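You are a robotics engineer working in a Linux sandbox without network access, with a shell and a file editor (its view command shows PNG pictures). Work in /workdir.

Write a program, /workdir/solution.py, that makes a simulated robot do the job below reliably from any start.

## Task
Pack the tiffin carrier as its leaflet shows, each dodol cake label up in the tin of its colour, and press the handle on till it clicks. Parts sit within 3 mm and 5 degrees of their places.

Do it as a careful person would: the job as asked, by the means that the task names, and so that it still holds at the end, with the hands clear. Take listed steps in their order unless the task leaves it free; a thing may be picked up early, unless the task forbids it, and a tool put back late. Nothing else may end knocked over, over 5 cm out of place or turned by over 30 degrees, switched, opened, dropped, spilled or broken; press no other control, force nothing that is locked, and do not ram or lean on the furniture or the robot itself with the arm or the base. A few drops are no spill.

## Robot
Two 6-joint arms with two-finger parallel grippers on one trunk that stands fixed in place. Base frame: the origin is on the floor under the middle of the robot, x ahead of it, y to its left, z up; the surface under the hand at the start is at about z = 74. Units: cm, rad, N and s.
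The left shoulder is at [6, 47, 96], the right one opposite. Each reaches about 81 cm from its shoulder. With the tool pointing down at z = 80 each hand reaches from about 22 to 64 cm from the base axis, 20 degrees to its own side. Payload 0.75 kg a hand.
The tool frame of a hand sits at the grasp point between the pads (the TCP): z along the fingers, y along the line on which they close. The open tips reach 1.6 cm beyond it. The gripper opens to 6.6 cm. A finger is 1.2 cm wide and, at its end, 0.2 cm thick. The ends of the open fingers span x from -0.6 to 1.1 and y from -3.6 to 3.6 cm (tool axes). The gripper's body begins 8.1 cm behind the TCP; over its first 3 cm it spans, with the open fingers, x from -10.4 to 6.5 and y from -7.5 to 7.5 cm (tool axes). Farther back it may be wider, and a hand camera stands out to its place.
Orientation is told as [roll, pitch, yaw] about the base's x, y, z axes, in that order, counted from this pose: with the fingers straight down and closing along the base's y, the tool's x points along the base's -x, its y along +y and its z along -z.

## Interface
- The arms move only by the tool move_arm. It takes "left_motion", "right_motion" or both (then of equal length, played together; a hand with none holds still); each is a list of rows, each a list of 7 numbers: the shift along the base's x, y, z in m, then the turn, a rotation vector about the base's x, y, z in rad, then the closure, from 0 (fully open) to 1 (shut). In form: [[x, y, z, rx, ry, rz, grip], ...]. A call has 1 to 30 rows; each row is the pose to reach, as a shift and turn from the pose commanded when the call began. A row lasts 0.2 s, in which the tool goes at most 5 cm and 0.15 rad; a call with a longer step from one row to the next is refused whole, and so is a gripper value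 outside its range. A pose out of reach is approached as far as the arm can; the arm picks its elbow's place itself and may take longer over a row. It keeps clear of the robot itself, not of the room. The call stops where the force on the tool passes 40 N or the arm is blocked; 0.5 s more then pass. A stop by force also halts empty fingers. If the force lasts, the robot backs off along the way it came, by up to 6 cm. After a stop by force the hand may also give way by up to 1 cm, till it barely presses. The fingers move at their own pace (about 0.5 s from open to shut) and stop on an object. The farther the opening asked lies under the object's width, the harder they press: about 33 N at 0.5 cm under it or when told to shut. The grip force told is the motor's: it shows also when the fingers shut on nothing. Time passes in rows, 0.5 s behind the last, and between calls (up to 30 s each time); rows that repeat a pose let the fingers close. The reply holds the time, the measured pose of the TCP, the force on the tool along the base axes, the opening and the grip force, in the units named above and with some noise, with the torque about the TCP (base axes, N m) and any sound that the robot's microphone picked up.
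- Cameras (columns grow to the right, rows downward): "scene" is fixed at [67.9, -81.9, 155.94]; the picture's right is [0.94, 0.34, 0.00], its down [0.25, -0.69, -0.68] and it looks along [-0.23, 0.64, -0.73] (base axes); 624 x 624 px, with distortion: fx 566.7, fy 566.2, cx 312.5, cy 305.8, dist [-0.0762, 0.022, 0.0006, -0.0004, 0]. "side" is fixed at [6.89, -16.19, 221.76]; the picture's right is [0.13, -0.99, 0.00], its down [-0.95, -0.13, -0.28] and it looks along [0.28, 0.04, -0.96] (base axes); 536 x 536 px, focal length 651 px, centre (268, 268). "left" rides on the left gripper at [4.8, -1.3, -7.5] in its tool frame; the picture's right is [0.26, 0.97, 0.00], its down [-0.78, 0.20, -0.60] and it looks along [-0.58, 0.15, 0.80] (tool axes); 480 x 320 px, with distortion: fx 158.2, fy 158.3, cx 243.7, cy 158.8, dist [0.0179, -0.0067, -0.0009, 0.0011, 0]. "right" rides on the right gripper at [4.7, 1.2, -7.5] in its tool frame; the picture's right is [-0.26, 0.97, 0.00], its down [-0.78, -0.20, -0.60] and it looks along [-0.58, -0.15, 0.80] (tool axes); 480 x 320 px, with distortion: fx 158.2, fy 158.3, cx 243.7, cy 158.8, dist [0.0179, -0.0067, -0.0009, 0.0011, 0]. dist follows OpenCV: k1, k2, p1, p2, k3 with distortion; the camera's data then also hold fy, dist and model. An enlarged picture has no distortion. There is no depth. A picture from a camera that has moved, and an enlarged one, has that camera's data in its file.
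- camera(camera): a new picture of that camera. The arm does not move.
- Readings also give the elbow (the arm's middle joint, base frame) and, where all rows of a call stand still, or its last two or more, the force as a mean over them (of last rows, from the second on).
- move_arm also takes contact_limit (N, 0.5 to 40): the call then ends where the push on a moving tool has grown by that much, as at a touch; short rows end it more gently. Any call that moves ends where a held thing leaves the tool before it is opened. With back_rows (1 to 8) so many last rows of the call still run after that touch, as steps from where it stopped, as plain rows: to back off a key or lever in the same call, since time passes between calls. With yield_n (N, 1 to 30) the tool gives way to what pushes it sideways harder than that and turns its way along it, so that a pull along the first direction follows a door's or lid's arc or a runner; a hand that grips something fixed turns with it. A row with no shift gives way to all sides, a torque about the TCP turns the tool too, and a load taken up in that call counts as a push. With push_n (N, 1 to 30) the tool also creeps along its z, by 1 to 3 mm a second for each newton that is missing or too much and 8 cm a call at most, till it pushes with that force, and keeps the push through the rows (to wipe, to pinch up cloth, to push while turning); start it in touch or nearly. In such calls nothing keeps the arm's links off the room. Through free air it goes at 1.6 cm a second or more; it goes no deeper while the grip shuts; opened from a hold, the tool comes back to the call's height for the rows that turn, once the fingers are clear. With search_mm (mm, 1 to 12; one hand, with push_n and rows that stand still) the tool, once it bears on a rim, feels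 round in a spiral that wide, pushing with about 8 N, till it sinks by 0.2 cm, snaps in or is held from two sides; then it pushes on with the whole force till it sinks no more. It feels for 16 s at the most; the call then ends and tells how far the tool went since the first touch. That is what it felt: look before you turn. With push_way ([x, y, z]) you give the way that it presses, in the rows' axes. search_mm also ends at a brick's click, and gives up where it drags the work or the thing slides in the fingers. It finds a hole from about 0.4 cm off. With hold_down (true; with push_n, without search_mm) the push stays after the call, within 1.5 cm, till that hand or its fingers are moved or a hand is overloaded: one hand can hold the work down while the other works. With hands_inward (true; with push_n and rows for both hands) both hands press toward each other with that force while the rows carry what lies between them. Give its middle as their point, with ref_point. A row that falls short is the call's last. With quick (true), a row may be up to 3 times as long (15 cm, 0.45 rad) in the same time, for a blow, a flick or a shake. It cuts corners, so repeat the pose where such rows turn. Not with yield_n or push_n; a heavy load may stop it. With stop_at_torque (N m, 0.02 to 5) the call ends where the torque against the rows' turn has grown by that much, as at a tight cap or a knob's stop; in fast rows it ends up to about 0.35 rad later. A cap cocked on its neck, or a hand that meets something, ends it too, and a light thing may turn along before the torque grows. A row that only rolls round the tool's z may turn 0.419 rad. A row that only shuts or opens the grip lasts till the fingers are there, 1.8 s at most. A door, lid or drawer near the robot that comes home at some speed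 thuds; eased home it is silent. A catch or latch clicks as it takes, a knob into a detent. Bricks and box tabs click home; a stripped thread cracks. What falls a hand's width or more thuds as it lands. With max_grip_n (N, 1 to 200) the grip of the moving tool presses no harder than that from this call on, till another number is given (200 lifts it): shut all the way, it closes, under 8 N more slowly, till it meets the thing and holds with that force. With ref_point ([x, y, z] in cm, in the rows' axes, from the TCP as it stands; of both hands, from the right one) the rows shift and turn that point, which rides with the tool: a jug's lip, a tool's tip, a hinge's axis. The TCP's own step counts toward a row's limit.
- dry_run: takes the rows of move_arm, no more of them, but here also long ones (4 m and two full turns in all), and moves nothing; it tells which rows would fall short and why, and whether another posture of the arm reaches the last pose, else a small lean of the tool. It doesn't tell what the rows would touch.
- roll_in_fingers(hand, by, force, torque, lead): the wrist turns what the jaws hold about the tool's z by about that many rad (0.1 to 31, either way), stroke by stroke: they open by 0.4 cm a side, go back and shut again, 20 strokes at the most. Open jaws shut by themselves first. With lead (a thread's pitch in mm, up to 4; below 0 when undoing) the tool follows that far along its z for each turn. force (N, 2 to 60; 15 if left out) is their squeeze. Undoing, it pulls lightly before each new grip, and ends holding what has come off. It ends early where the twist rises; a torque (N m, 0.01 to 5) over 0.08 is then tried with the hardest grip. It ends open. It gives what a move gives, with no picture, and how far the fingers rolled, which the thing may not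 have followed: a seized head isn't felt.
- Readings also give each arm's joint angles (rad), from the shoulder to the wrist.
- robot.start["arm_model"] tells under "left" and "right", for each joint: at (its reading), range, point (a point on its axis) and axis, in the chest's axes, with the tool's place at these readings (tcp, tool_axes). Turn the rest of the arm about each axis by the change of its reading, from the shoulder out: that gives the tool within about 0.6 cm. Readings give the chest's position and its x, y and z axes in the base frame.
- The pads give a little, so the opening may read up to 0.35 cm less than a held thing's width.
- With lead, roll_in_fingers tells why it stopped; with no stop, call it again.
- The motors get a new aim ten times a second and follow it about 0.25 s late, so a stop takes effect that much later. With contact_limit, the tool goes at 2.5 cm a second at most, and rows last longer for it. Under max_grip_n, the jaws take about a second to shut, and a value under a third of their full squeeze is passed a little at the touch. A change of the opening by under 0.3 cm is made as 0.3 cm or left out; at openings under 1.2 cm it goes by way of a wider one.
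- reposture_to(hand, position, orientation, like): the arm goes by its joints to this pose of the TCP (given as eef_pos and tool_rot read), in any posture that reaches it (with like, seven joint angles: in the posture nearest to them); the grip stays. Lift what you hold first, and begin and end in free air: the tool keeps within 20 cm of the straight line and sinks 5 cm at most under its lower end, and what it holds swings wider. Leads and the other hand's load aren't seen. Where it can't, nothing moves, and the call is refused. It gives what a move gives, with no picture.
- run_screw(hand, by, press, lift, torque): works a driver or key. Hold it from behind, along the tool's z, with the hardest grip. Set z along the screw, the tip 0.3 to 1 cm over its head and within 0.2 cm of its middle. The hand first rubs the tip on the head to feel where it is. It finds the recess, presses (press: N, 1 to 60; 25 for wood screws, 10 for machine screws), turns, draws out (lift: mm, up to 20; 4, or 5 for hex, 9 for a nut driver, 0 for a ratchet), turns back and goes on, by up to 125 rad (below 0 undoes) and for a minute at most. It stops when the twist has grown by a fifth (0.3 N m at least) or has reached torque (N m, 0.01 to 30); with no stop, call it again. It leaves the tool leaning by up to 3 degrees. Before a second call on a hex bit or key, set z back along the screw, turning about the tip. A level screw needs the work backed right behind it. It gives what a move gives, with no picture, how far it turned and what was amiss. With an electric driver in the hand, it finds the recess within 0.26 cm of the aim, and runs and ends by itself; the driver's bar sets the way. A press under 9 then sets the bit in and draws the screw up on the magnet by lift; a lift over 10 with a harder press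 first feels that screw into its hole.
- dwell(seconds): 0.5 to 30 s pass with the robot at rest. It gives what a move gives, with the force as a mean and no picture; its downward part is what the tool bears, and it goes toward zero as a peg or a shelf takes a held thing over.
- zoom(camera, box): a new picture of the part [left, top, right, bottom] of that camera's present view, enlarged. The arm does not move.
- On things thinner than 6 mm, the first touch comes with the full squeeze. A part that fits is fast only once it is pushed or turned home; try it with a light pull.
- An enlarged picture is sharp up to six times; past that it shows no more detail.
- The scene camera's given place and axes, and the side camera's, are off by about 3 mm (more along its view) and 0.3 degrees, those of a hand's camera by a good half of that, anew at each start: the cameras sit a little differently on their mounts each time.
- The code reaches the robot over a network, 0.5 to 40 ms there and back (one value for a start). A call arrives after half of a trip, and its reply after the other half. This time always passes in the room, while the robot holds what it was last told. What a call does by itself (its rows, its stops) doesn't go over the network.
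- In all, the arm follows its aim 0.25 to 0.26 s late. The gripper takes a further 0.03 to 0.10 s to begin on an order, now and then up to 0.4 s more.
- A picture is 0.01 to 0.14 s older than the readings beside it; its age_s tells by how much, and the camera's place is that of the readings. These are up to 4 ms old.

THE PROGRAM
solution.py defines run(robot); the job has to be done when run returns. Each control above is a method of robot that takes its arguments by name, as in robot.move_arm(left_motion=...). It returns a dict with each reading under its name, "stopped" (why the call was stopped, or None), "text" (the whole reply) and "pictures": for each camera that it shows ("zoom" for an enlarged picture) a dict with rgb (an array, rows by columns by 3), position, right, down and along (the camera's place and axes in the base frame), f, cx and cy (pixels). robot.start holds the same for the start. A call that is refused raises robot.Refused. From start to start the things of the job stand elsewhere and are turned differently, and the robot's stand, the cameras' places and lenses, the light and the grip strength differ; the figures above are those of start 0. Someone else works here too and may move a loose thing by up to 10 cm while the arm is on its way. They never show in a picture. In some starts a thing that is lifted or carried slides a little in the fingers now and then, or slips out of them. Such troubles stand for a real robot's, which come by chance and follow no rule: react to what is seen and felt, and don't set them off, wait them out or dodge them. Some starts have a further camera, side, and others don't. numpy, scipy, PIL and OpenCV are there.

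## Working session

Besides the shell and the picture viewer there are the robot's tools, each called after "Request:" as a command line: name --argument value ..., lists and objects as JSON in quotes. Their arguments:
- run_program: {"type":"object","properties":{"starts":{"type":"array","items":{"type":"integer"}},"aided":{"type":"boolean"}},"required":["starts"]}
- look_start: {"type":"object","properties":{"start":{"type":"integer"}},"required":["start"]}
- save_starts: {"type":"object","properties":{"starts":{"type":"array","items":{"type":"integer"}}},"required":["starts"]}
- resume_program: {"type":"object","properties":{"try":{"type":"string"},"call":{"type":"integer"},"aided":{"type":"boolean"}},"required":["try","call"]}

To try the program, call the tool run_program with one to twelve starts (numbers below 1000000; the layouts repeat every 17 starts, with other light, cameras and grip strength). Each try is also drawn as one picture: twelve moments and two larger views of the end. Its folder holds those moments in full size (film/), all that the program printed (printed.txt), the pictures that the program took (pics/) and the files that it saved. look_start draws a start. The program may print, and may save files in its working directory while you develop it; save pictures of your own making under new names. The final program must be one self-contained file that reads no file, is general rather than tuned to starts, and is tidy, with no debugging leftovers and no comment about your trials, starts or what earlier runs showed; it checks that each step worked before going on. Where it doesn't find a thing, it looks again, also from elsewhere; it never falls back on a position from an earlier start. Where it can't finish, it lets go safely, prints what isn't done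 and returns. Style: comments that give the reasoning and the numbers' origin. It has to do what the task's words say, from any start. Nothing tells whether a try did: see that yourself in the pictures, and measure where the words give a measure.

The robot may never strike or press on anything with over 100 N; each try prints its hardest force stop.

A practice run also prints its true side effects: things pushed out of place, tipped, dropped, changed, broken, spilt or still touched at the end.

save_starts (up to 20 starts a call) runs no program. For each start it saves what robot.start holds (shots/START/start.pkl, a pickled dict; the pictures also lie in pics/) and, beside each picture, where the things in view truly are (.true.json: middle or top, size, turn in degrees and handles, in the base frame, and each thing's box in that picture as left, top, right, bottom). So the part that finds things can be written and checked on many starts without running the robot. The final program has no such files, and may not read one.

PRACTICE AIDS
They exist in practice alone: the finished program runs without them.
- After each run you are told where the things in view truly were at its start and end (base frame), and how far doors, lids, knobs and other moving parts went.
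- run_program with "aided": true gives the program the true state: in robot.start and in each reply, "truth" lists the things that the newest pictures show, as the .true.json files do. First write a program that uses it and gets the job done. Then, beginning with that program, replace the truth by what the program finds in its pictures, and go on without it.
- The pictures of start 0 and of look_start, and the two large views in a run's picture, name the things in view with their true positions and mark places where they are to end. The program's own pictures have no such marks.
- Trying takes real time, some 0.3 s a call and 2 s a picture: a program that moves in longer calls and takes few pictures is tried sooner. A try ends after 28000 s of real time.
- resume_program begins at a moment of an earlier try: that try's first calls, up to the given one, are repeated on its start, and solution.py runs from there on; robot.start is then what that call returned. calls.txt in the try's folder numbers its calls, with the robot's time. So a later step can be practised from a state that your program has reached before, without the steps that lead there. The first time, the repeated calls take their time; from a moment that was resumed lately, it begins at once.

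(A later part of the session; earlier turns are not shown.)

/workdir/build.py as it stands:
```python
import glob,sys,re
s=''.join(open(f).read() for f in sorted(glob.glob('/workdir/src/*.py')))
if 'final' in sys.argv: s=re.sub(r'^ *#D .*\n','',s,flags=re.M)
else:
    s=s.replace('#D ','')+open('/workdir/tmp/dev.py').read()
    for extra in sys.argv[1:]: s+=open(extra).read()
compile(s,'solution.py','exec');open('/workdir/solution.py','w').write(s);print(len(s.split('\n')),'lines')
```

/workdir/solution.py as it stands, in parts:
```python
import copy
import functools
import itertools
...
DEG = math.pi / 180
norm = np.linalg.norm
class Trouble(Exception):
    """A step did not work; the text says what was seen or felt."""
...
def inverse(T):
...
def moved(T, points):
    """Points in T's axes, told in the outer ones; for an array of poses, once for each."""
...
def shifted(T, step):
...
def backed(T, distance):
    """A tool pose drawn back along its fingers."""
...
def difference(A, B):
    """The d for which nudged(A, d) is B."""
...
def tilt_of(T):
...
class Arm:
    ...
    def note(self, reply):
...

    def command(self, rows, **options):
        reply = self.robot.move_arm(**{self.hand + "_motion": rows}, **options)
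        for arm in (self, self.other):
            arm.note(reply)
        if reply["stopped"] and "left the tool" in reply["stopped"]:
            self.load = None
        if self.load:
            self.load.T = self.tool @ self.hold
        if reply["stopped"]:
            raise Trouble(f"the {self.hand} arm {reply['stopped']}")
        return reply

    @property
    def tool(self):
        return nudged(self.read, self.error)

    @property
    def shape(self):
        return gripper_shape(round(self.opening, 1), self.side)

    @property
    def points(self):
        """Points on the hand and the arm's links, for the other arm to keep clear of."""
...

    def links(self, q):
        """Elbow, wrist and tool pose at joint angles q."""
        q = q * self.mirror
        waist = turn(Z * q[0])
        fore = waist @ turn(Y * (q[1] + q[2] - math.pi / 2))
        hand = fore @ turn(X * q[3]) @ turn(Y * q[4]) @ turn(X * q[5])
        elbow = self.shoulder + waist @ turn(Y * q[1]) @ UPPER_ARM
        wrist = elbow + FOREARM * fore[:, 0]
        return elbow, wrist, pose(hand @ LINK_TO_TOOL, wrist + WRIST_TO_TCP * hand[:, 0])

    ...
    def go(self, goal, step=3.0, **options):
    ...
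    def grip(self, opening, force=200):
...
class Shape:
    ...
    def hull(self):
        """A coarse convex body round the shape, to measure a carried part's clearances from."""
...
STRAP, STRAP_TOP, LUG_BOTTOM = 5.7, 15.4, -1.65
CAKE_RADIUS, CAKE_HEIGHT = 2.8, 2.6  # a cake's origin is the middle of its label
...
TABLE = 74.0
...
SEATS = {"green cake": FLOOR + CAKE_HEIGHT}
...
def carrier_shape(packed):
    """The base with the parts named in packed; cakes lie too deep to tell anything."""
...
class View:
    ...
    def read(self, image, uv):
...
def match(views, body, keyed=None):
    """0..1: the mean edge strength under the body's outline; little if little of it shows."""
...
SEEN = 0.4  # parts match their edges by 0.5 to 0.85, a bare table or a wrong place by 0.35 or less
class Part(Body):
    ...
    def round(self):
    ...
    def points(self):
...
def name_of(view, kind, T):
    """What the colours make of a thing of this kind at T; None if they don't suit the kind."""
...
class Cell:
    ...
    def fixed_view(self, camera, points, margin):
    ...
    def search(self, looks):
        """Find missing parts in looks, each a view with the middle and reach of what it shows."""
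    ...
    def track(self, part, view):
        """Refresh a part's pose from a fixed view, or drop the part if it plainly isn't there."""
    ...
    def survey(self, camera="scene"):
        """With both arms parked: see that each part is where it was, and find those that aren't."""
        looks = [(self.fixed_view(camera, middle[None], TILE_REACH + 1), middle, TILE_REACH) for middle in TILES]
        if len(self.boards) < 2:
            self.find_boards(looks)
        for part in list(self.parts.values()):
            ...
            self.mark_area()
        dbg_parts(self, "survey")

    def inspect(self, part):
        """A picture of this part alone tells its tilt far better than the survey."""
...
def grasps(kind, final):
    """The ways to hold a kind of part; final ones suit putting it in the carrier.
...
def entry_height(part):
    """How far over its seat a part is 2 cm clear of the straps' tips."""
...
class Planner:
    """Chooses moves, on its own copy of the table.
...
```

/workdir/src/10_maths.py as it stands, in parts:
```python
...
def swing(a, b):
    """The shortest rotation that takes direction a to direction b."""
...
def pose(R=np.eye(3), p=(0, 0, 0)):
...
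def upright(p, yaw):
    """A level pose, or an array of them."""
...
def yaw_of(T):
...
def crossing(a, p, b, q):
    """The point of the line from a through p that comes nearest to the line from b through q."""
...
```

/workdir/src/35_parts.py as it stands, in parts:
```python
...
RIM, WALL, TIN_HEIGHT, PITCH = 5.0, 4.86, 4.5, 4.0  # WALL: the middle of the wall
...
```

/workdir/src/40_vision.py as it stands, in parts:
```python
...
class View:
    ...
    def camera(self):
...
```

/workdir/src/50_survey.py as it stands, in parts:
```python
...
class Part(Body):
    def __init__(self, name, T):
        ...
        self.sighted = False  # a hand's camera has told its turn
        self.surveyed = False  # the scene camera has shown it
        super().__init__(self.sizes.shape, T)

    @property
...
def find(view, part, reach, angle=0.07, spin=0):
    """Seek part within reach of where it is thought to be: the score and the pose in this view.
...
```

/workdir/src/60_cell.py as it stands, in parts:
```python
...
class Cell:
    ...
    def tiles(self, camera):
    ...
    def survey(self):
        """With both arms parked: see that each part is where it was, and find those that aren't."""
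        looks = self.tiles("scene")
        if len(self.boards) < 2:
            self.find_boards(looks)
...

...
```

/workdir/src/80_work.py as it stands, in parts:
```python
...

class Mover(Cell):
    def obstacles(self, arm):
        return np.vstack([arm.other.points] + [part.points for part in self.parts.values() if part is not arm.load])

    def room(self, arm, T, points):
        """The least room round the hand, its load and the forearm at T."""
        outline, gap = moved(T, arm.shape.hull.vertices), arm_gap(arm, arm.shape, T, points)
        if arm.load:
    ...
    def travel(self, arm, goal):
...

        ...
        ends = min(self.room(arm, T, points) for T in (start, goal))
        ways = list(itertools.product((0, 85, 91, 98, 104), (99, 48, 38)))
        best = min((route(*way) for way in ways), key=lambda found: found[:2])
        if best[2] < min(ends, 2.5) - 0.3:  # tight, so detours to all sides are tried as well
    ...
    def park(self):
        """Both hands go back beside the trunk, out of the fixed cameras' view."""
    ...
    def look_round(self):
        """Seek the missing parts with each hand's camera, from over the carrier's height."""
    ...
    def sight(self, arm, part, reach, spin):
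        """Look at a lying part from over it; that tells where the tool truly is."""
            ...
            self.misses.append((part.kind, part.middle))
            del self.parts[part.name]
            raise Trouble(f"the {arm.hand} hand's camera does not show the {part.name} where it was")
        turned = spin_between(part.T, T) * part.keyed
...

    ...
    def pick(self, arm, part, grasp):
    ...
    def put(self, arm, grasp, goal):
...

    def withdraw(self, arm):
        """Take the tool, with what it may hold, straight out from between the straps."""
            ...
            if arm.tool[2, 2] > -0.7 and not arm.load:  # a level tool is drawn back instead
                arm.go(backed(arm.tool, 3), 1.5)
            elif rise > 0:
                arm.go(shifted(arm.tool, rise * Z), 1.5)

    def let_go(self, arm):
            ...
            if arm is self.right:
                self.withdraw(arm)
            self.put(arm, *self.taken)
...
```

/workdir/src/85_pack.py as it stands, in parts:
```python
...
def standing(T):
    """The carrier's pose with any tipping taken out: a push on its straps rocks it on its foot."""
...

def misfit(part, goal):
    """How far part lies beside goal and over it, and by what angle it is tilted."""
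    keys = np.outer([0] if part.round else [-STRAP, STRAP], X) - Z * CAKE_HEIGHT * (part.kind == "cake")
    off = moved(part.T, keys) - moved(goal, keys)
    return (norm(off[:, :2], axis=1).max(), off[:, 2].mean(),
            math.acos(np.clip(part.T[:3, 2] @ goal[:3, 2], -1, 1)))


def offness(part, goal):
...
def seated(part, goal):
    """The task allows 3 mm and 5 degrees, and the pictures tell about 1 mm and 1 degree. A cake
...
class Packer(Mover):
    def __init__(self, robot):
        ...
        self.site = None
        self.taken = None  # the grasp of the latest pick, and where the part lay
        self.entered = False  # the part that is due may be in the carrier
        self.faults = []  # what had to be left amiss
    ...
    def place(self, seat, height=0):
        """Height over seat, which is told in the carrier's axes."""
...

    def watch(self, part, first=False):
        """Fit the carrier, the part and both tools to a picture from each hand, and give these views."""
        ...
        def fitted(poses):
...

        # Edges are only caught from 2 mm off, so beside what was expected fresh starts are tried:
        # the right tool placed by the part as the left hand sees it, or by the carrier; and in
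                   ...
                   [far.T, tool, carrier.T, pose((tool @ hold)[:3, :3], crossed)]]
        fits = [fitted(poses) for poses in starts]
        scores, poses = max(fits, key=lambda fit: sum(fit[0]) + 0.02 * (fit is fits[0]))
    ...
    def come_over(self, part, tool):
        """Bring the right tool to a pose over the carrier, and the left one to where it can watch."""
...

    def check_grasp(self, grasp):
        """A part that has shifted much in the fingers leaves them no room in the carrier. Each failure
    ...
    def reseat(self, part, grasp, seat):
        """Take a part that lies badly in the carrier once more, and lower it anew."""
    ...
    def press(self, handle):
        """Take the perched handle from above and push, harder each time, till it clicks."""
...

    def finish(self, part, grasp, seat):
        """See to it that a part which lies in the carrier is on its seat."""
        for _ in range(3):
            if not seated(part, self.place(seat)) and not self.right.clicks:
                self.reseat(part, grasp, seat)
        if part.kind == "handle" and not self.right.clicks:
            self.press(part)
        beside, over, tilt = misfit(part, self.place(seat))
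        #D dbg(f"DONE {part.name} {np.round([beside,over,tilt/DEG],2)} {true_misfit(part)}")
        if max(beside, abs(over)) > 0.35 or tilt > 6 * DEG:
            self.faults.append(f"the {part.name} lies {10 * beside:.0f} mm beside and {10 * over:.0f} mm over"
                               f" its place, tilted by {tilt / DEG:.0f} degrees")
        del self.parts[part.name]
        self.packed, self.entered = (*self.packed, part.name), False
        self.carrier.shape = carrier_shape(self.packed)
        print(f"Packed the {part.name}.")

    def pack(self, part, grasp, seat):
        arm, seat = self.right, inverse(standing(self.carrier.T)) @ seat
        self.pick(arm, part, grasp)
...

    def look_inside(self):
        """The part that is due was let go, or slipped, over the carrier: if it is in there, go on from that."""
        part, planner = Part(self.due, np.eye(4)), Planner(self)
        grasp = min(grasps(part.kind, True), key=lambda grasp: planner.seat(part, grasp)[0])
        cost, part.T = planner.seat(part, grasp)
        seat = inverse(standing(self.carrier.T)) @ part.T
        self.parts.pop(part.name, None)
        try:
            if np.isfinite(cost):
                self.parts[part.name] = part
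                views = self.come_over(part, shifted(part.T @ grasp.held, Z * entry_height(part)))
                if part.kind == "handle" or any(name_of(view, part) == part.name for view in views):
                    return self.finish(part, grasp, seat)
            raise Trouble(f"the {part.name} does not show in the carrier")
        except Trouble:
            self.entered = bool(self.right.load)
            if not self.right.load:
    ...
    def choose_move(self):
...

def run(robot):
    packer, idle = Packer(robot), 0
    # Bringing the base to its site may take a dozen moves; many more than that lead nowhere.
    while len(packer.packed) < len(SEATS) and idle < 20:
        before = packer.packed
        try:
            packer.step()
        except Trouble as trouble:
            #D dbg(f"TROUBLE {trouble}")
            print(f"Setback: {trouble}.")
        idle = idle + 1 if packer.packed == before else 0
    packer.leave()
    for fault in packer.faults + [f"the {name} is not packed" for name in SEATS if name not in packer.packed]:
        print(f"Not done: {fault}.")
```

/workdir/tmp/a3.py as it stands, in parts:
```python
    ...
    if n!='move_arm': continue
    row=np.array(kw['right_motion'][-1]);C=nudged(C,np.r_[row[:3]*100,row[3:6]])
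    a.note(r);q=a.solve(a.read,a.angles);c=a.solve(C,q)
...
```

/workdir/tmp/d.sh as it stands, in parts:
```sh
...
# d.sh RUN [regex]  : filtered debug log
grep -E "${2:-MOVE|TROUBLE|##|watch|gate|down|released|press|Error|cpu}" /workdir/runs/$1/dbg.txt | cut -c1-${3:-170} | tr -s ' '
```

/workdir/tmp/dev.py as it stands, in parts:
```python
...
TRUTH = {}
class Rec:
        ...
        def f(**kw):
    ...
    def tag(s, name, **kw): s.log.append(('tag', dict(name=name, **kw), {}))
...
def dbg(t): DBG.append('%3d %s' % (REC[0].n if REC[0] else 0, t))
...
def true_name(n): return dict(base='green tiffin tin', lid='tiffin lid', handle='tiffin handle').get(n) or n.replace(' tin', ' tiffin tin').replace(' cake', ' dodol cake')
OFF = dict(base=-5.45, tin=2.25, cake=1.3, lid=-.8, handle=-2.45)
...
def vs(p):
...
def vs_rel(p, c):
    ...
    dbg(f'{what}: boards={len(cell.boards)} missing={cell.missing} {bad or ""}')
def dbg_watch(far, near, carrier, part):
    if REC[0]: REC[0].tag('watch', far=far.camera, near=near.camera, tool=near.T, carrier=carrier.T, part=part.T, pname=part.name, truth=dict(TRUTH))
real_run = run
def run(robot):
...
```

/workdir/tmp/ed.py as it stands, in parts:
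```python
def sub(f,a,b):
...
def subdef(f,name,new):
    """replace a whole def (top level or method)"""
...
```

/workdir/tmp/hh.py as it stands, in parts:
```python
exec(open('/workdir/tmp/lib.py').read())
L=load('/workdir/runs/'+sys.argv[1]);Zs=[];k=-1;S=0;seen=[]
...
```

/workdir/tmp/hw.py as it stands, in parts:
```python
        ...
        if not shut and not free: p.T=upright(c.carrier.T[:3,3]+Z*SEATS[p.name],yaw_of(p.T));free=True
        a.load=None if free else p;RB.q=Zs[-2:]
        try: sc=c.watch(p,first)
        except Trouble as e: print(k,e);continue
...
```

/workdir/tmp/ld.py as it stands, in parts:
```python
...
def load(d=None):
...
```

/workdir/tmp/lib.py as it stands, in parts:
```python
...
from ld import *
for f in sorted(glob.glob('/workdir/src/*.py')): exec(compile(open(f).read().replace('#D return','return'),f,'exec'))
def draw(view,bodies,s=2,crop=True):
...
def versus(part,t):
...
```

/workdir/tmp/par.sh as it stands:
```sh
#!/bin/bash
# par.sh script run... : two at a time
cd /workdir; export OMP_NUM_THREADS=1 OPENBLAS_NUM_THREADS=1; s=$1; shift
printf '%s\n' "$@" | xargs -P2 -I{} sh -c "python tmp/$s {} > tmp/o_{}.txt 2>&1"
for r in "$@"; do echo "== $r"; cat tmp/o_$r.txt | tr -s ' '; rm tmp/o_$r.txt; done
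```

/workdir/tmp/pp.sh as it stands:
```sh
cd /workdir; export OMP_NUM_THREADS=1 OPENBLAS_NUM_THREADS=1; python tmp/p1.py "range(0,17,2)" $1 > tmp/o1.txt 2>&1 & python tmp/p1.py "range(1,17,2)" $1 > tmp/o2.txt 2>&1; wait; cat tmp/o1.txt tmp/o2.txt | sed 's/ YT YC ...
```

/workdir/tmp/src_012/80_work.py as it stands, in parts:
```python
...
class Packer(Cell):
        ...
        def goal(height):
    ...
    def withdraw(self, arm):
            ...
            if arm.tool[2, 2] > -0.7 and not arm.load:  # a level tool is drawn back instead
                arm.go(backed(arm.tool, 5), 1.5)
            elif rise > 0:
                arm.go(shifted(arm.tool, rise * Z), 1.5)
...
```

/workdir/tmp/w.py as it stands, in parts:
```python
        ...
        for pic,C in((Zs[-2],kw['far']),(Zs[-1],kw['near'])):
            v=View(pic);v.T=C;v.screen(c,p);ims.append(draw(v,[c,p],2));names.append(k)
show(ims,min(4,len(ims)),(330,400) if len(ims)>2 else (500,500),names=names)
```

```bash
cd /workdir; cat > tmp/e1.py <<'E'
from ed import *
subdef(20,'command','''
    def command(self, rows, **options):
        try:
            reply = self.robot.move_arm(**{self.hand + "_motion": rows}, **options)
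        except self.robot.Refused as refusal:
            raise Trouble(f"a move of the {self.hand} arm was refused: {refusal}") from refusal
        for arm in (self, self.other):
            arm.note(reply)
        self.carry()
        self.clicks += any(sound in str(reply.get("heard")) for sound in ("click", "snap"))
        if self.load and "left the tool" in str(reply["stopped"]):
            self.load.T[2, 3], self.load.lost = TABLE + self.load.sizes.rest, True
            self.load = None
        if reply["stopped"]:
            raise Trouble(f"the {self.hand} arm {reply['stopped']}")

    def carry(self):
        if self.load:
            self.load.T = self.tool @ self.hold
''')
sub(20,'''** 2)

    def links''','''** 2)
            self.carry()

    def links''')
sub(50,'''        self.surveyed = False  # the scene camera has shown it
''','''        self.surveyed = False  # the scene camera has shown it
        self.lost = False  # its pose is a guess, good only to keep clear of it
''')
sub(60,'''        looks = self.tiles("scene")
''','''        self.parts = {name: part for name, part in self.parts.items() if not part.lost}
        looks = self.tiles("scene")
''')
subdef(60,'inspect','')
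sub(60,'''"survey")

''','''"survey")''')
sub(80,'''            del self.parts[part.name]
            raise Trouble(f"the {arm.hand} hand's''','''            part.lost = True
            raise Trouble(f"the {arm.hand} hand's''')
sub(80,'''        ways = list(itertools.product((0, 85, 91, 98, 104), (99, 48, 38)))
''','''        unsure = self.missing or any(part.lost for part in self.parts.values())  # then over the straps' height
        ways = list(itertools.product((98, 104) if unsure else (0, 85, 91, 98, 104), (99, 48, 38)))
''')
sub(80,'arm.go(backed(arm.tool, 3), 1.5)\n            elif rise','arm.go(backed(arm.tool, 5), 1.5)\n            elif rise')
subdef(80,'withdraw','')
subdef(80,'let_go','')
s=open('/workdir/src/80_work.py').read().rstrip('\n')+'\n';open('/workdir/src/80_work.py','w').write(s)
sub(85,'''    def check_grasp(self''','''    def withdraw(self):
        """Take the right tool, with what it may hold, straight out from between the straps."""
        arm = self.right
        low = np.vstack([moved(arm.tool, arm.shape.hull.vertices), *([arm.load.points] if arm.load else [])])
        rise = self.carrier.T[2, 3] + STRAP_TOP + 2 - low[:, 2].min()
        if arm.tool[2, 2] > -0.7 and not arm.load:  # a level tool is drawn back instead
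            arm.go(backed(arm.tool, 5), 1.5)
        elif rise > 0.5:
            arm.go(shifted(arm.tool, rise * Z), 1.5)

    def let_go(self, arm):
        """After trouble: set a load back where it came from, or open the fingers and back away."""
        if not arm.load:
            if arm.closure == 1:  # inside a tin there is room for little more than a cake's width
                arm.grip(arm.opening + 0.5 if arm.opening > 5 else min(arm.opening + 2.5, 4.5))
            if arm.closure or arm.tool[2, 3] < TABLE + 10:
                arm.go(backed(arm.tool, 3), 1.5)
        if arm is self.right and self.entered:
            self.withdraw()
        if arm.load:
            self.entered = False
            self.put(arm, *self.taken)

    def check_grasp(self''')
s=open('/workdir/src/85_pack.py').read().replace('self.withdraw(arm)','self.withdraw()');open('/workdir/src/85_pack.py','w').write(s)
subdef(85,'misfit','''
def misfit(part, goal):
    """How far part lies beside goal and over it, and by what angle it is tilted. A cake is judged by its foot."""
    keys = np.outer([0] if part.round else [-STRAP, STRAP], X) - Z * CAKE_HEIGHT * (part.kind == "cake")
    off, tilt = moved(part.T, keys) - moved(goal, keys), tilt_of(inverse(goal) @ part.T)
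    dip = CAKE_RADIUS * math.sin(tilt) * (part.kind == "cake")
    return norm(off[:, :2], axis=1).max(), off[:, 2].mean() - dip, tilt
''')
subdef(85,'finish','''
    def finish(self, part, grasp, seat):
        """See to it that a part which lies in the carrier is on its seat."""
        locked = part.kind == "handle" and self.right.clicks
        for _ in range(3):
            if not (locked or seated(part, self.place(seat))):
                self.reseat(part, grasp, seat)
        if part.kind == "handle" and not locked:
            self.press(part)
        beside, over, tilt = misfit(part, self.place(seat))
        #D dbg(f"DONE {part.name} {np.round([beside,over,tilt/DEG],2)} {true_misfit(part)}")
        if max(beside, abs(over)) > 0.4 or tilt > 6 * DEG:  # the task's limits and what the pictures are unsure of
            self.faults.append(f"the {part.name} lies {10 * beside:.0f} mm beside and {10 * over:.0f} mm over"
                               f" its place, tilted by {tilt / DEG:.0f} degrees")
        del self.parts[part.name]
        self.packed, self.entered = (*self.packed, part.name), False
        self.carrier.shape = carrier_shape(self.packed)
        print(f"Packed the {part.name}.")
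''')
subdef(85,'look_inside','''
    def look_inside(self):
        """The part that is due was let go, or slipped, over the carrier: if it is in there, go on from that."""
        part, planner = Part(self.due, np.eye(4)), Planner(self)
        grasp = min(grasps(part.kind, True), key=lambda grasp: planner.seat(part, grasp)[0])
        cost, part.T = planner.seat(part, grasp)
        seat, views = inverse(standing(self.carrier.T)) @ part.T, ()
        self.parts[part.name] = part
        if np.isfinite(cost):
            with contextlib.suppress(Trouble):
                views = self.come_over(part, backed(part.T @ grasp.held, max(entry_height(part), 7)))
        if not any(part.kind == "handle" or name_of(view, part) == part.name for view in views):
            self.entered, part.lost = False, True
            raise Trouble(f"the {part.name} does not show in the carrier")
        self.finish(part, grasp, seat)
''')
subdef(85,'step','''
    def step(self, troubled):
        """Look at the table and do one move; after trouble, clear that up first."""
        if troubled:
            self.let_go(self.right)
            self.let_go(self.left)
            if self.entered:
                self.look_inside()
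                return
        self.park()
        self.survey()
        if self.missing:
            self.look_round()
        if "base" in self.missing:
            raise Trouble("no camera shows the base")
        if self.due in self.missing:
            self.entered = bool(self.packed) or Planner(self, self.site).sited
            raise Trouble(f"no camera shows the {self.due} on the table")
        # A picture of the one part tells its tilt far better than the survey, and the grasp follows from that.
        part = self.parts[self.choose_move().name]
        self.track(part, self.fixed_view("scene", part.points, 2.5))
        move = self.choose_move()
        part = self.parts[move.name]
        #D dbg(f"MOVE {move.name} {move.arm.hand} final={move.final} lean={math.acos(-(part.T@move.grasp.approach)[2,2])/DEG:.0f} level={part.level} {part.T[:3,3].round(1)} -> {move.goal[:3,3].round(1)} {vs(part)}")
        attempt = part.name, move.arm, part.T @ move.grasp.approach
        try:
            if move.final:
                self.pack(part, move.grasp, move.goal)
            else:
                self.pick(move.arm, part, move.grasp)
                self.put(move.arm, move.grasp, move.goal)
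        except Trouble:
            self.failures.append(attempt)
            raise
''')
subdef(85,'leave','''
    def leave(self, troubled):
        """Put down whatever is still held, and take the hands away."""
        for arm in (self.right, self.left) if troubled else ():
            with contextlib.suppress(Trouble):
                self.let_go(arm)
            if arm.load:  # with no way back, it is lowered where it is till it touches something
                with contextlib.suppress(Trouble):
                    arm.go(shifted(arm.tool, Z * (TABLE - arm.load.points[:, 2].min())), 1.0, contact_limit=6)
                arm.load = None
                with contextlib.suppress(Trouble):
                    self.let_go(arm)
        try:
            self.park()
        except Trouble as trouble:
            self.faults.append(f"the hands are not parked, as {trouble}")
''')
subdef(85,'run','''
def run(robot):
    packer, troubled, idle = Packer(robot), False, 0
    # Bringing the base to its site may take several moves and setbacks; twenty without a part packed lead nowhere.
    while len(packer.packed) < len(SEATS) and idle < 20:
        before = packer.packed
        try:
            packer.step(troubled)
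            troubled = False
        except Trouble as trouble:
            #D dbg(f"TROUBLE {trouble}"); idle += 3
            print(f"Setback: {trouble}.")
            troubled = True
        idle = idle + 1 if packer.packed == before else 0
    packer.leave(troubled)
    for fault in packer.faults + [f"the {name} is not packed" for name in SEATS if name not in packer.packed]:
        print(f"Not done: {fault}.")
''')
sub(85,'''        self.taken = None  # the grasp of the latest pick, and where the part lay
''','')
sub(80,'''class Mover(Cell):
''','''class Mover(Cell):
    def __init__(self, robot):
        super().__init__(robot)
        self.taken = None  # the grasp of the latest pick, and where the part lay

''')
sub(10,'import copy\n','import contextlib\nimport copy\n')
E
cd tmp; python e1.py; cd ..; python - <<'E'
s=open('/workdir/tmp/dev.py').read()
a=s.index('def dbg_watch');b=s.index('real_run = run')
s=s[:a]+'''def dbg_watch(free, poses, scores, fits):
    far, near, carrier, part = [copy.copy(k) for k in free]
    far.T, near.T, carrier.T, part.T = poses
    dbg(f"   watch {np.round(100*np.array(scores)).astype(int)} {np.argmax([sum(f[0]) for f in fits])} dt={norm(difference(near.prior,near.T)[:3]):.2f} {vs_rel(part,carrier)}")
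    if REC[0]: REC[0].tag('watch', far=far.camera, near=near.camera, tool=near.T, carrier=carrier.T, part=part.T, pname=part.name, truth=dict(TRUTH))
def dbg_lead(p, s): pass
def dbg_track(p, name, s):
    if name != p.name or s < SEEN: dbg(f'  untracked {p.name} as {name} {s:.2f} {vs(p)}')
def true_misfit(p):
    t, b = TRUTH.get(true_name(p.name)), TRUTH.get(true_name('base'))
    if not (t and b): return ''
    d = np.array(t['centre']) - b['centre'] + [0, 0, 5.45 + OFF[p.kind] - SEATS[p.name]]
    return 'true[%.1f %.1f %.1f t%d]' % (*d, t['tilt'])
'''+s[b:]
open('/workdir/tmp/dev.py','w').write(s)
E
cat > tmp/s.py <<'E'
# s.py RUNPREFIX : compact summary of the debug logs
import sys,glob,re
for d in sorted(glob.glob(f'/workdir/runs/{sys.argv[1]}*')):
    out=[];W=[];G=[]
    try: lines=open(d+'/dbg.txt').readlines()
    except OSError: print(d,'no log');continue
    for l in lines:
        l=re.sub(r' +',' ',l.strip());t=l.split(' ')
        if len(t)<2: continue
        if t[1]=='MOVE':
            m=re.match(r'(\d+) MOVE (.*) (\w)\w+ final=(\w)\w+ lean=(\d+)',l);nm=m[2];nm=''.join(w[0] for w in nm.split()) if ' ' in nm else nm
            out.append(f"{nm.upper() if m[4]=='T' else nm+'/'+m[3]}");W=[];G=[]
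        elif t[1]=='gate': G.append(t[2])
        elif t[1]=='DONE':
            m=re.search(r'true\[(\S+) (\S+) (\S+) t(\d+)',l)
            out[-1]+=':%d'%len(G)+('<%d>'%round(10*(float(m[1])**2+float(m[2])**2)**.5) if m else '')+('!z%s t%s'%(m[3],m[4]) if m and (abs(float(m[3]))>.25 or int(m[4])>2) else '')
        elif t[1]=='press': out.append('p%s%s'%(t[2],'*'*int(t[3])))
        elif t[1]=='##' and ('snap' in l or 'left the tool' in l): pass
        elif t[1] in('TROUBLE','##','NOTE','untracked') or 'Error' in l or t[1]=='look' or (t[1]=='survey:' and not l.endswith('missing=[]')): out.append('\n  '+l.replace('TROUBLE the ','T ').replace('out of reach, approached as far as the arm can','oor')[:110]+'\n  ')
        elif t[1]=='cpu': out.append('n='+t[0])
    print(d.split('start')[-1],'|',re.sub(r'\n  \s*\n','\n',' '.join(out)))
E
sed -i 's/try: sc=c.watch(p,first)/try: vv=c.watch(p,first);sc=[match(v,b) for v in vv for b in (c.carrier,p)]/; s/a.load=None if free else p;/a.load=None if free else p;a.carry();/' tmp/hw.py
python build.py; python -m pyflakes solution.py 2>/dev/null | head; (timeout 560 tmp/par.sh hw.py 012_start0 012_start11)
```

```text
2214 lines
== 012_start0
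165 yellow tin [ 0.18 -0.15 -0.16] [0.54 0.62 0.6 0.62]; 226 yellow cake [ 0.11 -0.41 0.05] [0.55 0.52 0.16 0.66]; 411 red cake [-0.27 0.09 0.19] [0.56 0.46 0.3 0.71]; 509 purple cake [ 0.03 -0.29 0.05] [0.54 0.53 0.17 0.67]; 560 lid [-0.01 0.28 0.26] [0.5 0.49 0.66 0.73]; 
cake 26 rms [0.15 0.13 1.24 0. ] max [0.43 0.25 2.64 0. ]
cake* 4 rms [0.09 0.05 1.57 0. ] max [0.11 0.07 2.49 0. ]
tin 25 rms [0.11 0.08 0.53 1.17] max [0.24 0.23 1.26 3.63]
tin* 3 rms [0.1 0.06 0.64 0.75] max [0.15 0.1 0.91 1.18]
lid 6 rms [0.14 0.16 0.92 0. ] max [0.28 0.26 1.75 0. ]
lid* 1 rms [0.07 0.14 0.3 0. ] max [0.07 0.14 0.3 0. ]
handle 4 rms [0.07 0.03 0.28 0.29] max [0.11 0.04 0.42 0.43]
handle* 4 rms [0.08 0.07 0.72 0.57] max [0.12 0.09 0.87 0.79]
min carrier 0.48 part 0.44 mean [0.56 0.54 0.5 0.62] 136s
== 012_start11
77 green cake [ 0.46 -0.31 0.05] [0.43 0.47 0.22 0.74]; 486 purple cake [ 0.01 -0.29 0.01] [0.54 0.32 0.53 0.75]; 489 purple cake [ 0.08 -0.28 0.04] [0.55 0.27 0.51 0.75]; 492 purple cake [ 0.38 -0.46 -0.39] [0.58 0.5 0.32 0.74]; 
cake 23 rms [0.21 0.13 1.41 0. ] max [0.6 0.39 3.83 0. ]
cake* 4 rms [0.05 0.04 1.65 0. ] max [0.06 0.05 2.72 0. ]
tin 26 rms [0.1 0.08 0.51 1.26] max [0.21 0.2 0.87 3.86]
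tin* 3 rms [0.05 0.03 0.35 0.89] max [0.06 0.04 0.51 1.49]
lid 5 rms [0.11 0.09 0.62 0. ] max [0.17 0.13 0.85 0. ]
lid* 1 rms [0.14 0.17 0.59 0. ] max [0.14 0.17 0.59 0. ]
handle 6 rms [0.14 0.07 0.69 0.73] max [0.18 0.09 0.9 1.13]
handle* 4 rms [0.13 0.04 1.2 1.99] max [0.17 0.07 1.5 2.31]
min carrier 0.43 part 0.52 mean [0.53 0.51 0.52 0.66] 141s
```

```bash
cd /workdir; timeout 570 sh tmp/pp.sh | cut -c1-220
```

```text
0 5s pc:r0(57,-42) base:r0(44,-30) GC yt:l26(45,-4) rt:l14(33,-6) pt:l0(33,-3) HANDLE90
2 12s rc:r14(39,-30) base:r10(54,-34) GC pt:l0(53,18) yt:l0(39,0) rt:l0(39,0) pt:l0(39,1) HANDLE90
4 11s gc:r0(36,-31) rc:r0(39,-18) h:r27(35,-11) base:r14(51,-25) GC yt:l38(48,-4) rt:l38(48,-4) pt:l38(48,-4) HANDLE90
6 9s yc:r14(38,-16) h:r1(46,-6) base:r14(45,-28) GC yt:l26(32,1) rt:l0(32,1) pt:l0(30,-3) PT pc:l0(30,-1) PC LID HANDLE80
8 6s lid:r0(54,-40~) h:r19(28,-11) base:r0(44,-28) GC yt:l14(44,0) rt:l0(41,1) pt:l0(30,4) HANDLE80
10 9s rc:r0(35,-30) h:r1(35,-7) base:r48(48,-21) GC pt:l0(50,10) yt:l0(33,6) rt:l0(33,4) pt:l0(33,6) PT pc:r38(35,-34) PC LID HANDLE90
12 7s gc:r0(32,-31) yc:r26(32,-18~) h:r19(27,-5) base:r0(44,-25) GC yt:l0(42,1) rt:l0(42,0) pt:l14(44,0) HANDLE90
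14 7s yc:r26(36,-34) h:r14(37,-1) base:r14(47,-25) GC yt:l27(45,-3) rt:l26(45,-3) pt:l26(45,-3) HANDLE80
16 0s pc:r0(53,-30) base:r0(47,-18) GC yt:l38(33,-4) rt:l0(33,-3) pt:l0(33,-3) HANDLE80
1 9s lid:r0(33,-30) base:r0(50,-34) GC yt:l0(41,0) rt:l0(30,-9) pt:l14(30,-9) h:r12(32,-2) HANDLE70
3 13s yc:r0(36,-21) h:r14(36,-8) base:l38(51,-7) base:r14(50,-22) GC pt:l0(39,24) yt:l0(36,3) rt:l0(36,3) pt:l0(36,1) PT pc:r14(36,-33) PC LID HANDLE90
5 5s yc:r38(30,-31) rc:r0(33,-24) base:r14(44,-15) GC yt:l0(29,-3) rt:l0(29,-3) pt:l0(29,-1) HANDLE90
7 4s gc:r0(53,-31) rc:r26(41,-31) base:r0(47,-19) GC yt:l0(32,-1) rt:l0(32,-3) pt:l0(32,-1) h:r1(51,-48) HANDLE90
9 5s pc:r0(44,-43) base:r0(50,-31) GC yt:l26(47,-3) rt:l0(36,-1) pt:l0(36,0) h:r38(35,-5) HANDLE90
11 1s pc:r0(30,-27) base:r14(42,-15) GC yt:l0(29,3) rt:l0(29,-1) pt:l0(29,-1) HANDLE90
13 6s gc:r38(42,-13) base:r38(53,-31) GC yt:l0(42,1) rt:l0(42,1) pt:l0(33,6) h:r38(31,-2) HANDLE90
15 5s h:r1(32,-17) base:r0(45,-31) GC yt:l26(42,-6) YT yc:r38(45,-13) YC rt:l0(41,0) pt:l0(32,-3) HANDLE90
```

```bash
cd /workdir; grep -E "^(48[5-9]|49[0-3]) " runs/012_start11/dbg.txt | tr -s ' ' | cut -c1-110; sed -i 's/v.screen(c,p);/v=v.behind([c,p]);/' tmp/w.py; python tmp/w.py 012_start11 489 492
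```

```text
486 watch [47 46 45 75] 2 dt=0.28 rel[0.02 -0.04 0.04 t1/0 y0]
489 watch [49 44 38 75] 2 dt=0.11 rel[0.03 0.07 0.08 t2/0 y0]
489 gate 0 h=9.5 n=1 0.16 -0.07 t0.3 c0.1
492 watch [53 49 39 74] 0 dt=0.16 rel[0.00 -0.05 0.04 t2/0 y0]
492 gate 1 h=5.1 n=1 0.07 0.29 t2.0 c0.2
```

View /workdir/tmp/m1.png

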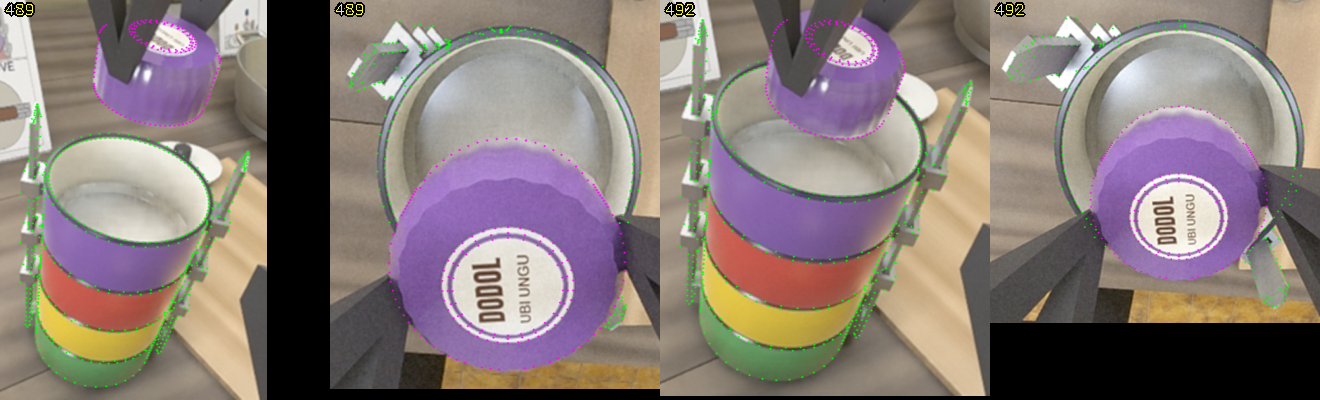

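```bash
cd /workdir; cat > tmp/hw.py <<'E'
# hw.py RUN : replays every watch of a try with the present code (env KIND filters, V=1 lists all starts)
import os
exec(open('/workdir/tmp/lib.py').read().replace(".replace('#D return','return')",".replace('#D dbg_watch','dbg_watch')"));import time
L=load('/workdir/runs/'+sys.argv[1]);Zs=[]
class RB:
    start=L[0][2];q=[]
    def zoom(s,**kw): return dict(pictures=dict(zoom=s.q.pop(0)))
c=Packer(RB());k=-1;first=True;shut=False;rng=np.random.default_rng(int(os.environ.get('SEED',0)));R={};t0=time.time();last=None
SC=[]
def dbg_watch(free,poses,scores,fits):
    global sc,FITS;sc=scores;FITS=fits
for n,kw,r in L:
    if n!='tag': k+=1
    if n=='zoom': Zs.append(r['pictures']['zoom'])
    elif n=='move_arm':
        for a in c.arms: a.note(r)
        if 'right_motion' in kw: shut=kw['right_motion'][-1][6]==1
    elif n=='tag' and kw['name']=='survey':
        c.boards,c.packed=kw['boards'],kw['packed'];c.parts={m:Part(m,T) for m,T in kw['parts'].items()};c.carrier.shape=carrier_shape(c.packed);first=True;free=False
    elif n=='tag' and kw['name']=='watch' and os.environ.get('KIND','') in kw['pname']:
        p=c.parts[kw['pname']];a=c.right
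        if first:
            a.error=difference(a.read,kw['tool'])+rng.normal(size=6)*[.3,.3,.2,.015,.015,.01];c.left.error=np.zeros(6);a.hold=inverse(kw['tool'])@kw['part']
        if not shut and not free: p.T=upright(c.carrier.T[:3,3]+Z*SEATS[p.name],yaw_of(p.T));free=True
        a.load=None if free else p;a.carry();RB.q=Zs[-2:]
        try: c.watch(p,first)
        except Trouble as e: print(k,e);continue
        first=False;t,u=kw['truth'][true_name(p.name)],kw['truth'][true_name('base')]
        e=versus(p,t)[0]-versus(c.carrier,u)[0];R.setdefault(p.kind+'*'*free,[]).append([norm(e[:2]),abs(e[2]),abs(versus(p,t)[1]),abs(versus(p,t)[2]-versus(c.carrier,u)[2])*(not p.round)]);SC.append(sc)
        if norm(e[:2])>.22:
            print(k,p.name,'h%.0f'%(p.T[2,3]-c.carrier.T[2,3]-SEATS[p.name]),e.round(2),np.round(sc,2),end='; ')
            if os.environ.get('V'):
                print()
                for s_,P in FITS: print('    ',np.round(s_,2),round(sum(s_),2),(versus(Part(p.name,P[3]),t)[0]-versus(Part('base',P[2]),u)[0]).round(2))
print()
for m,v in R.items(): v=np.array(v);print(m,len(v),'rms',np.sqrt((v**2).mean(0)).round(2),'max',v.max(0).round(2))
SC=np.array(SC);print('min carrier',SC[:,[0,2]].max(1).min().round(2),'part',SC[:,[1,3]].max(1).min().round(2),'mean',SC.mean(0),'%ds'%(time.time()-t0))
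E
KIND=cake V=1 timeout 560 tmp/par.sh hw.py 012_start0 012_start11
```

```text
== 012_start0
226 yellow cake h17 [ 0.17 -0.37 0.07] [0.55 0.52 0.13 0.66]; 
 [0.29 0.13 0.22 0.67] 1.29 [0.71 0.02 0.06]
 [0.55 0.52 0.13 0.66] 1.87 [ 0.17 -0.37 0.07]
 [0.55 0.24 0.4 0.67] 1.86 [-0.11 -0.33 0.26]
 [0.55 0.24 0.4 0.67] 1.85 [-0.11 -0.33 0.27]
411 red cake h13 [-0.05 -0.33 0.04] [0.55 0.58 0.15 0.71]; 
 [0.28 0.18 0.12 0.7 ] 1.29 [-0.77 -0.23 -0.21]
 [0.55 0.58 0.15 0.71] 2.0 [-0.05 -0.33 0.04]
 [0.55 0.38 0.32 0.71] 1.95 [-0.49 0.22 0.24]
 [0.55 0.39 0.32 0.71] 1.98 [-0.44 0.21 0.25]
414 red cake h14 [-0.03 -0.28 0.04] [0.57 0.57 0.19 0.69]; 
 [0.57 0.57 0.19 0.69] 2.01 [-0.03 -0.28 0.04]
 [0.56 0.56 0.16 0.69] 1.98 [ 0.02 -0.36 0.01]
 [0.57 0.41 0.27 0.69] 1.94 [-0.35 0.06 0.16]
 [0.57 0.4 0.29 0.69] 1.95 [-0.38 0.14 0.19]
418 red cake h9 [-0.04 -0.31 -0.1 ] [0.6 0.56 0.17 0.69]; 
 [0.6 0.56 0.17 0.69] 2.02 [-0.04 -0.31 -0.1 ]
 [0.6 0.56 0.17 0.69] 2.02 [-0. -0.42 -0.16]
 [0.6 0.34 0.3 0.69] 1.94 [-0.36 0.14 0.17]
 [0.6 0.34 0.3 0.69] 1.93 [-0.37 0.15 0.18]
509 purple cake h10 [ 0.05 -0.25 0.06] [0.54 0.53 0.15 0.67]; 
 [0.27 0.13 0.27 0.67] 1.34 [ 0.03 0.31 -0.02]
 [0.54 0.53 0.15 0.67] 1.89 [ 0.05 -0.25 0.06]
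 [0.55 0.11 0.53 0.66] 1.85 [-0.39 -0.3 0.55]
 [0.55 0.17 0.48 0.66] 1.86 [-0.29 -0.19 0.25]
512 purple cake h10 [ 0.11 -0.4 -0.02] [0.55 0.56 0.15 0.65]; 
 [0.55 0.56 0.15 0.65] 1.91 [ 0.11 -0.4 -0.02]
 [0.55 0.56 0.08 0.65] 1.84 [ 0.16 -0.43 -0.03]
 [0.55 0.28 0.17 0.65] 1.64 [-0.07 -0.04 -0.1 ]
 [0.55 0.53 0.19 0.65] 1.91 [-0.05 -0.11 0.05]
515 purple cake h9 [ 0.12 -0.28 -0.02] [0.55 0.56 0.13 0.66]; 
 [0.55 0.56 0.13 0.66] 1.89 [ 0.12 -0.28 -0.02]
 [0.54 0.56 0.09 0.67] 1.86 [ 0.17 -0.37 -0.06]
 [0.55 0.37 0.31 0.66] 1.88 [-0.27 0.08 0.11]
 [0.55 0.37 0.31 0.66] 1.88 [-0.27 0.08 0.11]
519 purple cake h5 [ 0.09 -0.36 0.01] [0.56 0.39 0.15 0.62]; 
 [0.56 0.39 0.15 0.62] 1.73 [ 0.09 -0.36 0.01]
 [0.56 0.42 0.13 0.64] 1.75 [ 0.17 -0.54 -0.17]
 [0.55 0.21 0.19 0.64] 1.59 [ 0.29 -0. -0.15]
 [0.56 0.21 0.19 0.64] 1.59 [ 0.3 0.01 -0.15]

cake 26 rms [0.2 0.14 1.32 0. ] max [0.41 0.25 2.75 0. ]
cake* 4 rms [0.08 0.05 1.17 0. ] max [0.11 0.06 1.62 0. ]
min carrier 0.54 part 0.51 mean [0.58 0.49 0.38 0.63] 51s
== 012_start11
77 green cake h25 [ 0.46 -0.31 0.05] [0.43 0.47 0.22 0.74]; 
 [0.37 0.24 0.2 0.74] 1.56 [ 0.25 -0.24 0.21]
 [0.43 0.47 0.22 0.74] 1.86 [ 0.46 -0.31 0.05]
 [0.43 0.11 0.42 0.75] 1.71 [-0.31 -0.18 0.33]
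 [0.43 0.18 0.44 0.75] 1.8 [-0.27 -0.13 0.18]
486 purple cake h8 [ 0.04 -0.3 -0.06] [0.54 0.33 0.5 0.75]; 
 [0.4 0.16 0.34 0.75] 1.65 [ 0.01 0.26 -0.12]
 [0.54 0.48 0.16 0.76] 1.94 [ 0.16 -0.04 0.02]
 [0.54 0.33 0.5 0.75] 2.12 [ 0.04 -0.31 -0.05]
 [0.54 0.33 0.5 0.75] 2.12 [ 0.04 -0.3 -0.06]
489 purple cake h9 [ 0.15 -0.33 -0.27] [0.55 0.35 0.46 0.73]; 
 [0.55 0.35 0.46 0.73] 2.09 [ 0.15 -0.33 -0.27]
 [0.55 0.44 0.18 0.75] 1.92 [ 0.39 -0.18 -0.24]
 [0.55 0.14 0.51 0.76] 1.95 [ 0.1 -0.58 -0.04]
 [0.55 0.14 0.51 0.76] 1.95 [ 0.1 -0.59 -0.05]
492 purple cake h5 [ 0.11 -0.22 -0.18] [0.58 0.44 0.45 0.74]; 
 [0.58 0.34 0.33 0.74] 1.98 [ 0.18 -0.47 -0.38]
 [0.58 0.46 0.3 0.74] 2.09 [ 0.47 -0.55 -0.55]
 [0.58 0.44 0.45 0.74] 2.21 [ 0.13 -0.21 -0.13]
 [0.58 0.44 0.45 0.74] 2.21 [ 0.11 -0.22 -0.18]

cake 23 rms [0.18 0.12 1.65 0. ] max [0.55 0.27 4.64 0. ]
cake* 4 rms [0.05 0.04 1.93 0. ] max [0.06 0.05 2.72 0. ]
min carrier 0.43 part 0.55 mean [0.55 0.48 0.49 0.7 ] 48s
```

```bash
cd /workdir; cat > tmp/e1.py <<'E'
from ed import *
s=open('/workdir/src/85_pack.py').read()
a=s.index('        # Edges are only caught from 2 mm off');b=s.index('        fits = [fitted(poses)')
s=s[:a]+'''        # Edges are only caught from 2 mm off, so fresh starts are tried beside what was expected.
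        starts = [[item.T for item in free]]
        if first:
            far.T = carrier.T @ inverse(seen) @ far.T
        else:
            carrier.T = seen
        starts += [[far.T, tool, carrier.T, T] for tool, T in self.guesses(far, near, part, steady)]
'''+s[b:]
a=s.index('    def watch(')
s=s[:a]+'''    def guesses(self, far, near, part, steady):
        """Poses of the right tool and the part, pieced together from what each view shows by itself."""
        reach = 1.0 if steady else 2.0
        hold = inverse(near.T) @ find(near, part, reach)[1]
        aside = find(far, part, reach)[1][:3, 3]
        # The tool placed by the part as the left hand sees it, or by the carrier as the right one does.
        by_part = shifted(near.T, aside - (near.T @ hold)[:3, 3])
        tool = self.carrier.T @ inverse(find(near, self.carrier, reach, 0.025 if steady else 0.04)[1]) @ near.T
        found = [(T, T @ hold) for T in (by_part, tool)]
        # Or by both: the part slid along the right hand's line of sight, and all swung about the top rim's
        # middle, which hardly changes that hand's picture, till the part is on the left hand's line of sight.
        hub = moved(self.carrier.T, Z * PITCH * sum(name.endswith("tin") for name in self.packed))
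        lines = (tool @ near.mount)[:3, 3], (tool @ hold)[:3, 3], far.camera[:3, 3], aside
        for here, there in ((lines[1], aside), (crossing(*lines), crossing(*lines[2:], *lines[:2]))):
            R = swing(here - hub, there - hub)
            about = pose(R, hub - R @ hub)
            found.append((about @ tool, about @ pose((tool @ hold)[:3, :3], here)))
        return found

'''+s[a:]
open('/workdir/src/85_pack.py','w').write(s)
E
cd tmp; python e1.py; cd ..; for s in 0 1; do SEED=$s KIND=cake timeout 560 tmp/par.sh hw.py 012_start0 012_start11; done
```

```text
== 012_start0
226 yellow cake h17 [ 0.09 -0.21 0.13] [0.55 0.48 0.41 0.67]; 411 red cake h14 [-0.26 0.05 0.26] [0.55 0.43 0.33 0.7 ]; 
cake 26 rms [0.12 0.14 1.05 0. ] max [0.26 0.26 2.67 0. ]
cake* 4 rms [0.08 0.05 1.87 0. ] max [0.11 0.06 2.53 0. ]
min carrier 0.54 part 0.51 mean [0.58 0.47 0.49 0.63] 52s
== 012_start11

cake 23 rms [0.08 0.11 1.14 0. ] max [0.16 0.19 2.5 0. ]
cake* 4 rms [0.04 0.04 1.73 0. ] max [0.06 0.05 2.53 0. ]
min carrier 0.44 part 0.55 mean [0.55 0.48 0.5 0.7 ] 49s
== 012_start0

cake 26 rms [0.11 0.14 1.14 0. ] max [0.21 0.25 2.67 0. ]
cake* 4 rms [0.1 0.03 1.09 0. ] max [0.14 0.05 1.99 0. ]
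min carrier 0.54 part 0.51 mean [0.58 0.47 0.48 0.63] 53s
== 012_start11

cake 23 rms [0.1 0.09 1.17 0. ] max [0.19 0.19 2.91 0. ]
cake* 4 rms [0.05 0.04 1.97 0. ] max [0.08 0.06 3.09 0. ]
min carrier 0.43 part 0.55 mean [0.55 0.48 0.5 0.7 ] 50s
```

```bash
cd /workdir; python build.py; df -h . | tail -1; du -sh runs/012_start0/*|sort -h|tail -3
```

```text
2226 lines
/dev/vda        252G  2.6G   79G   4% /
2.7M	runs/012_start0/film
80M	runs/012_start0/pics
164M	runs/012_start0/log.pkl
```

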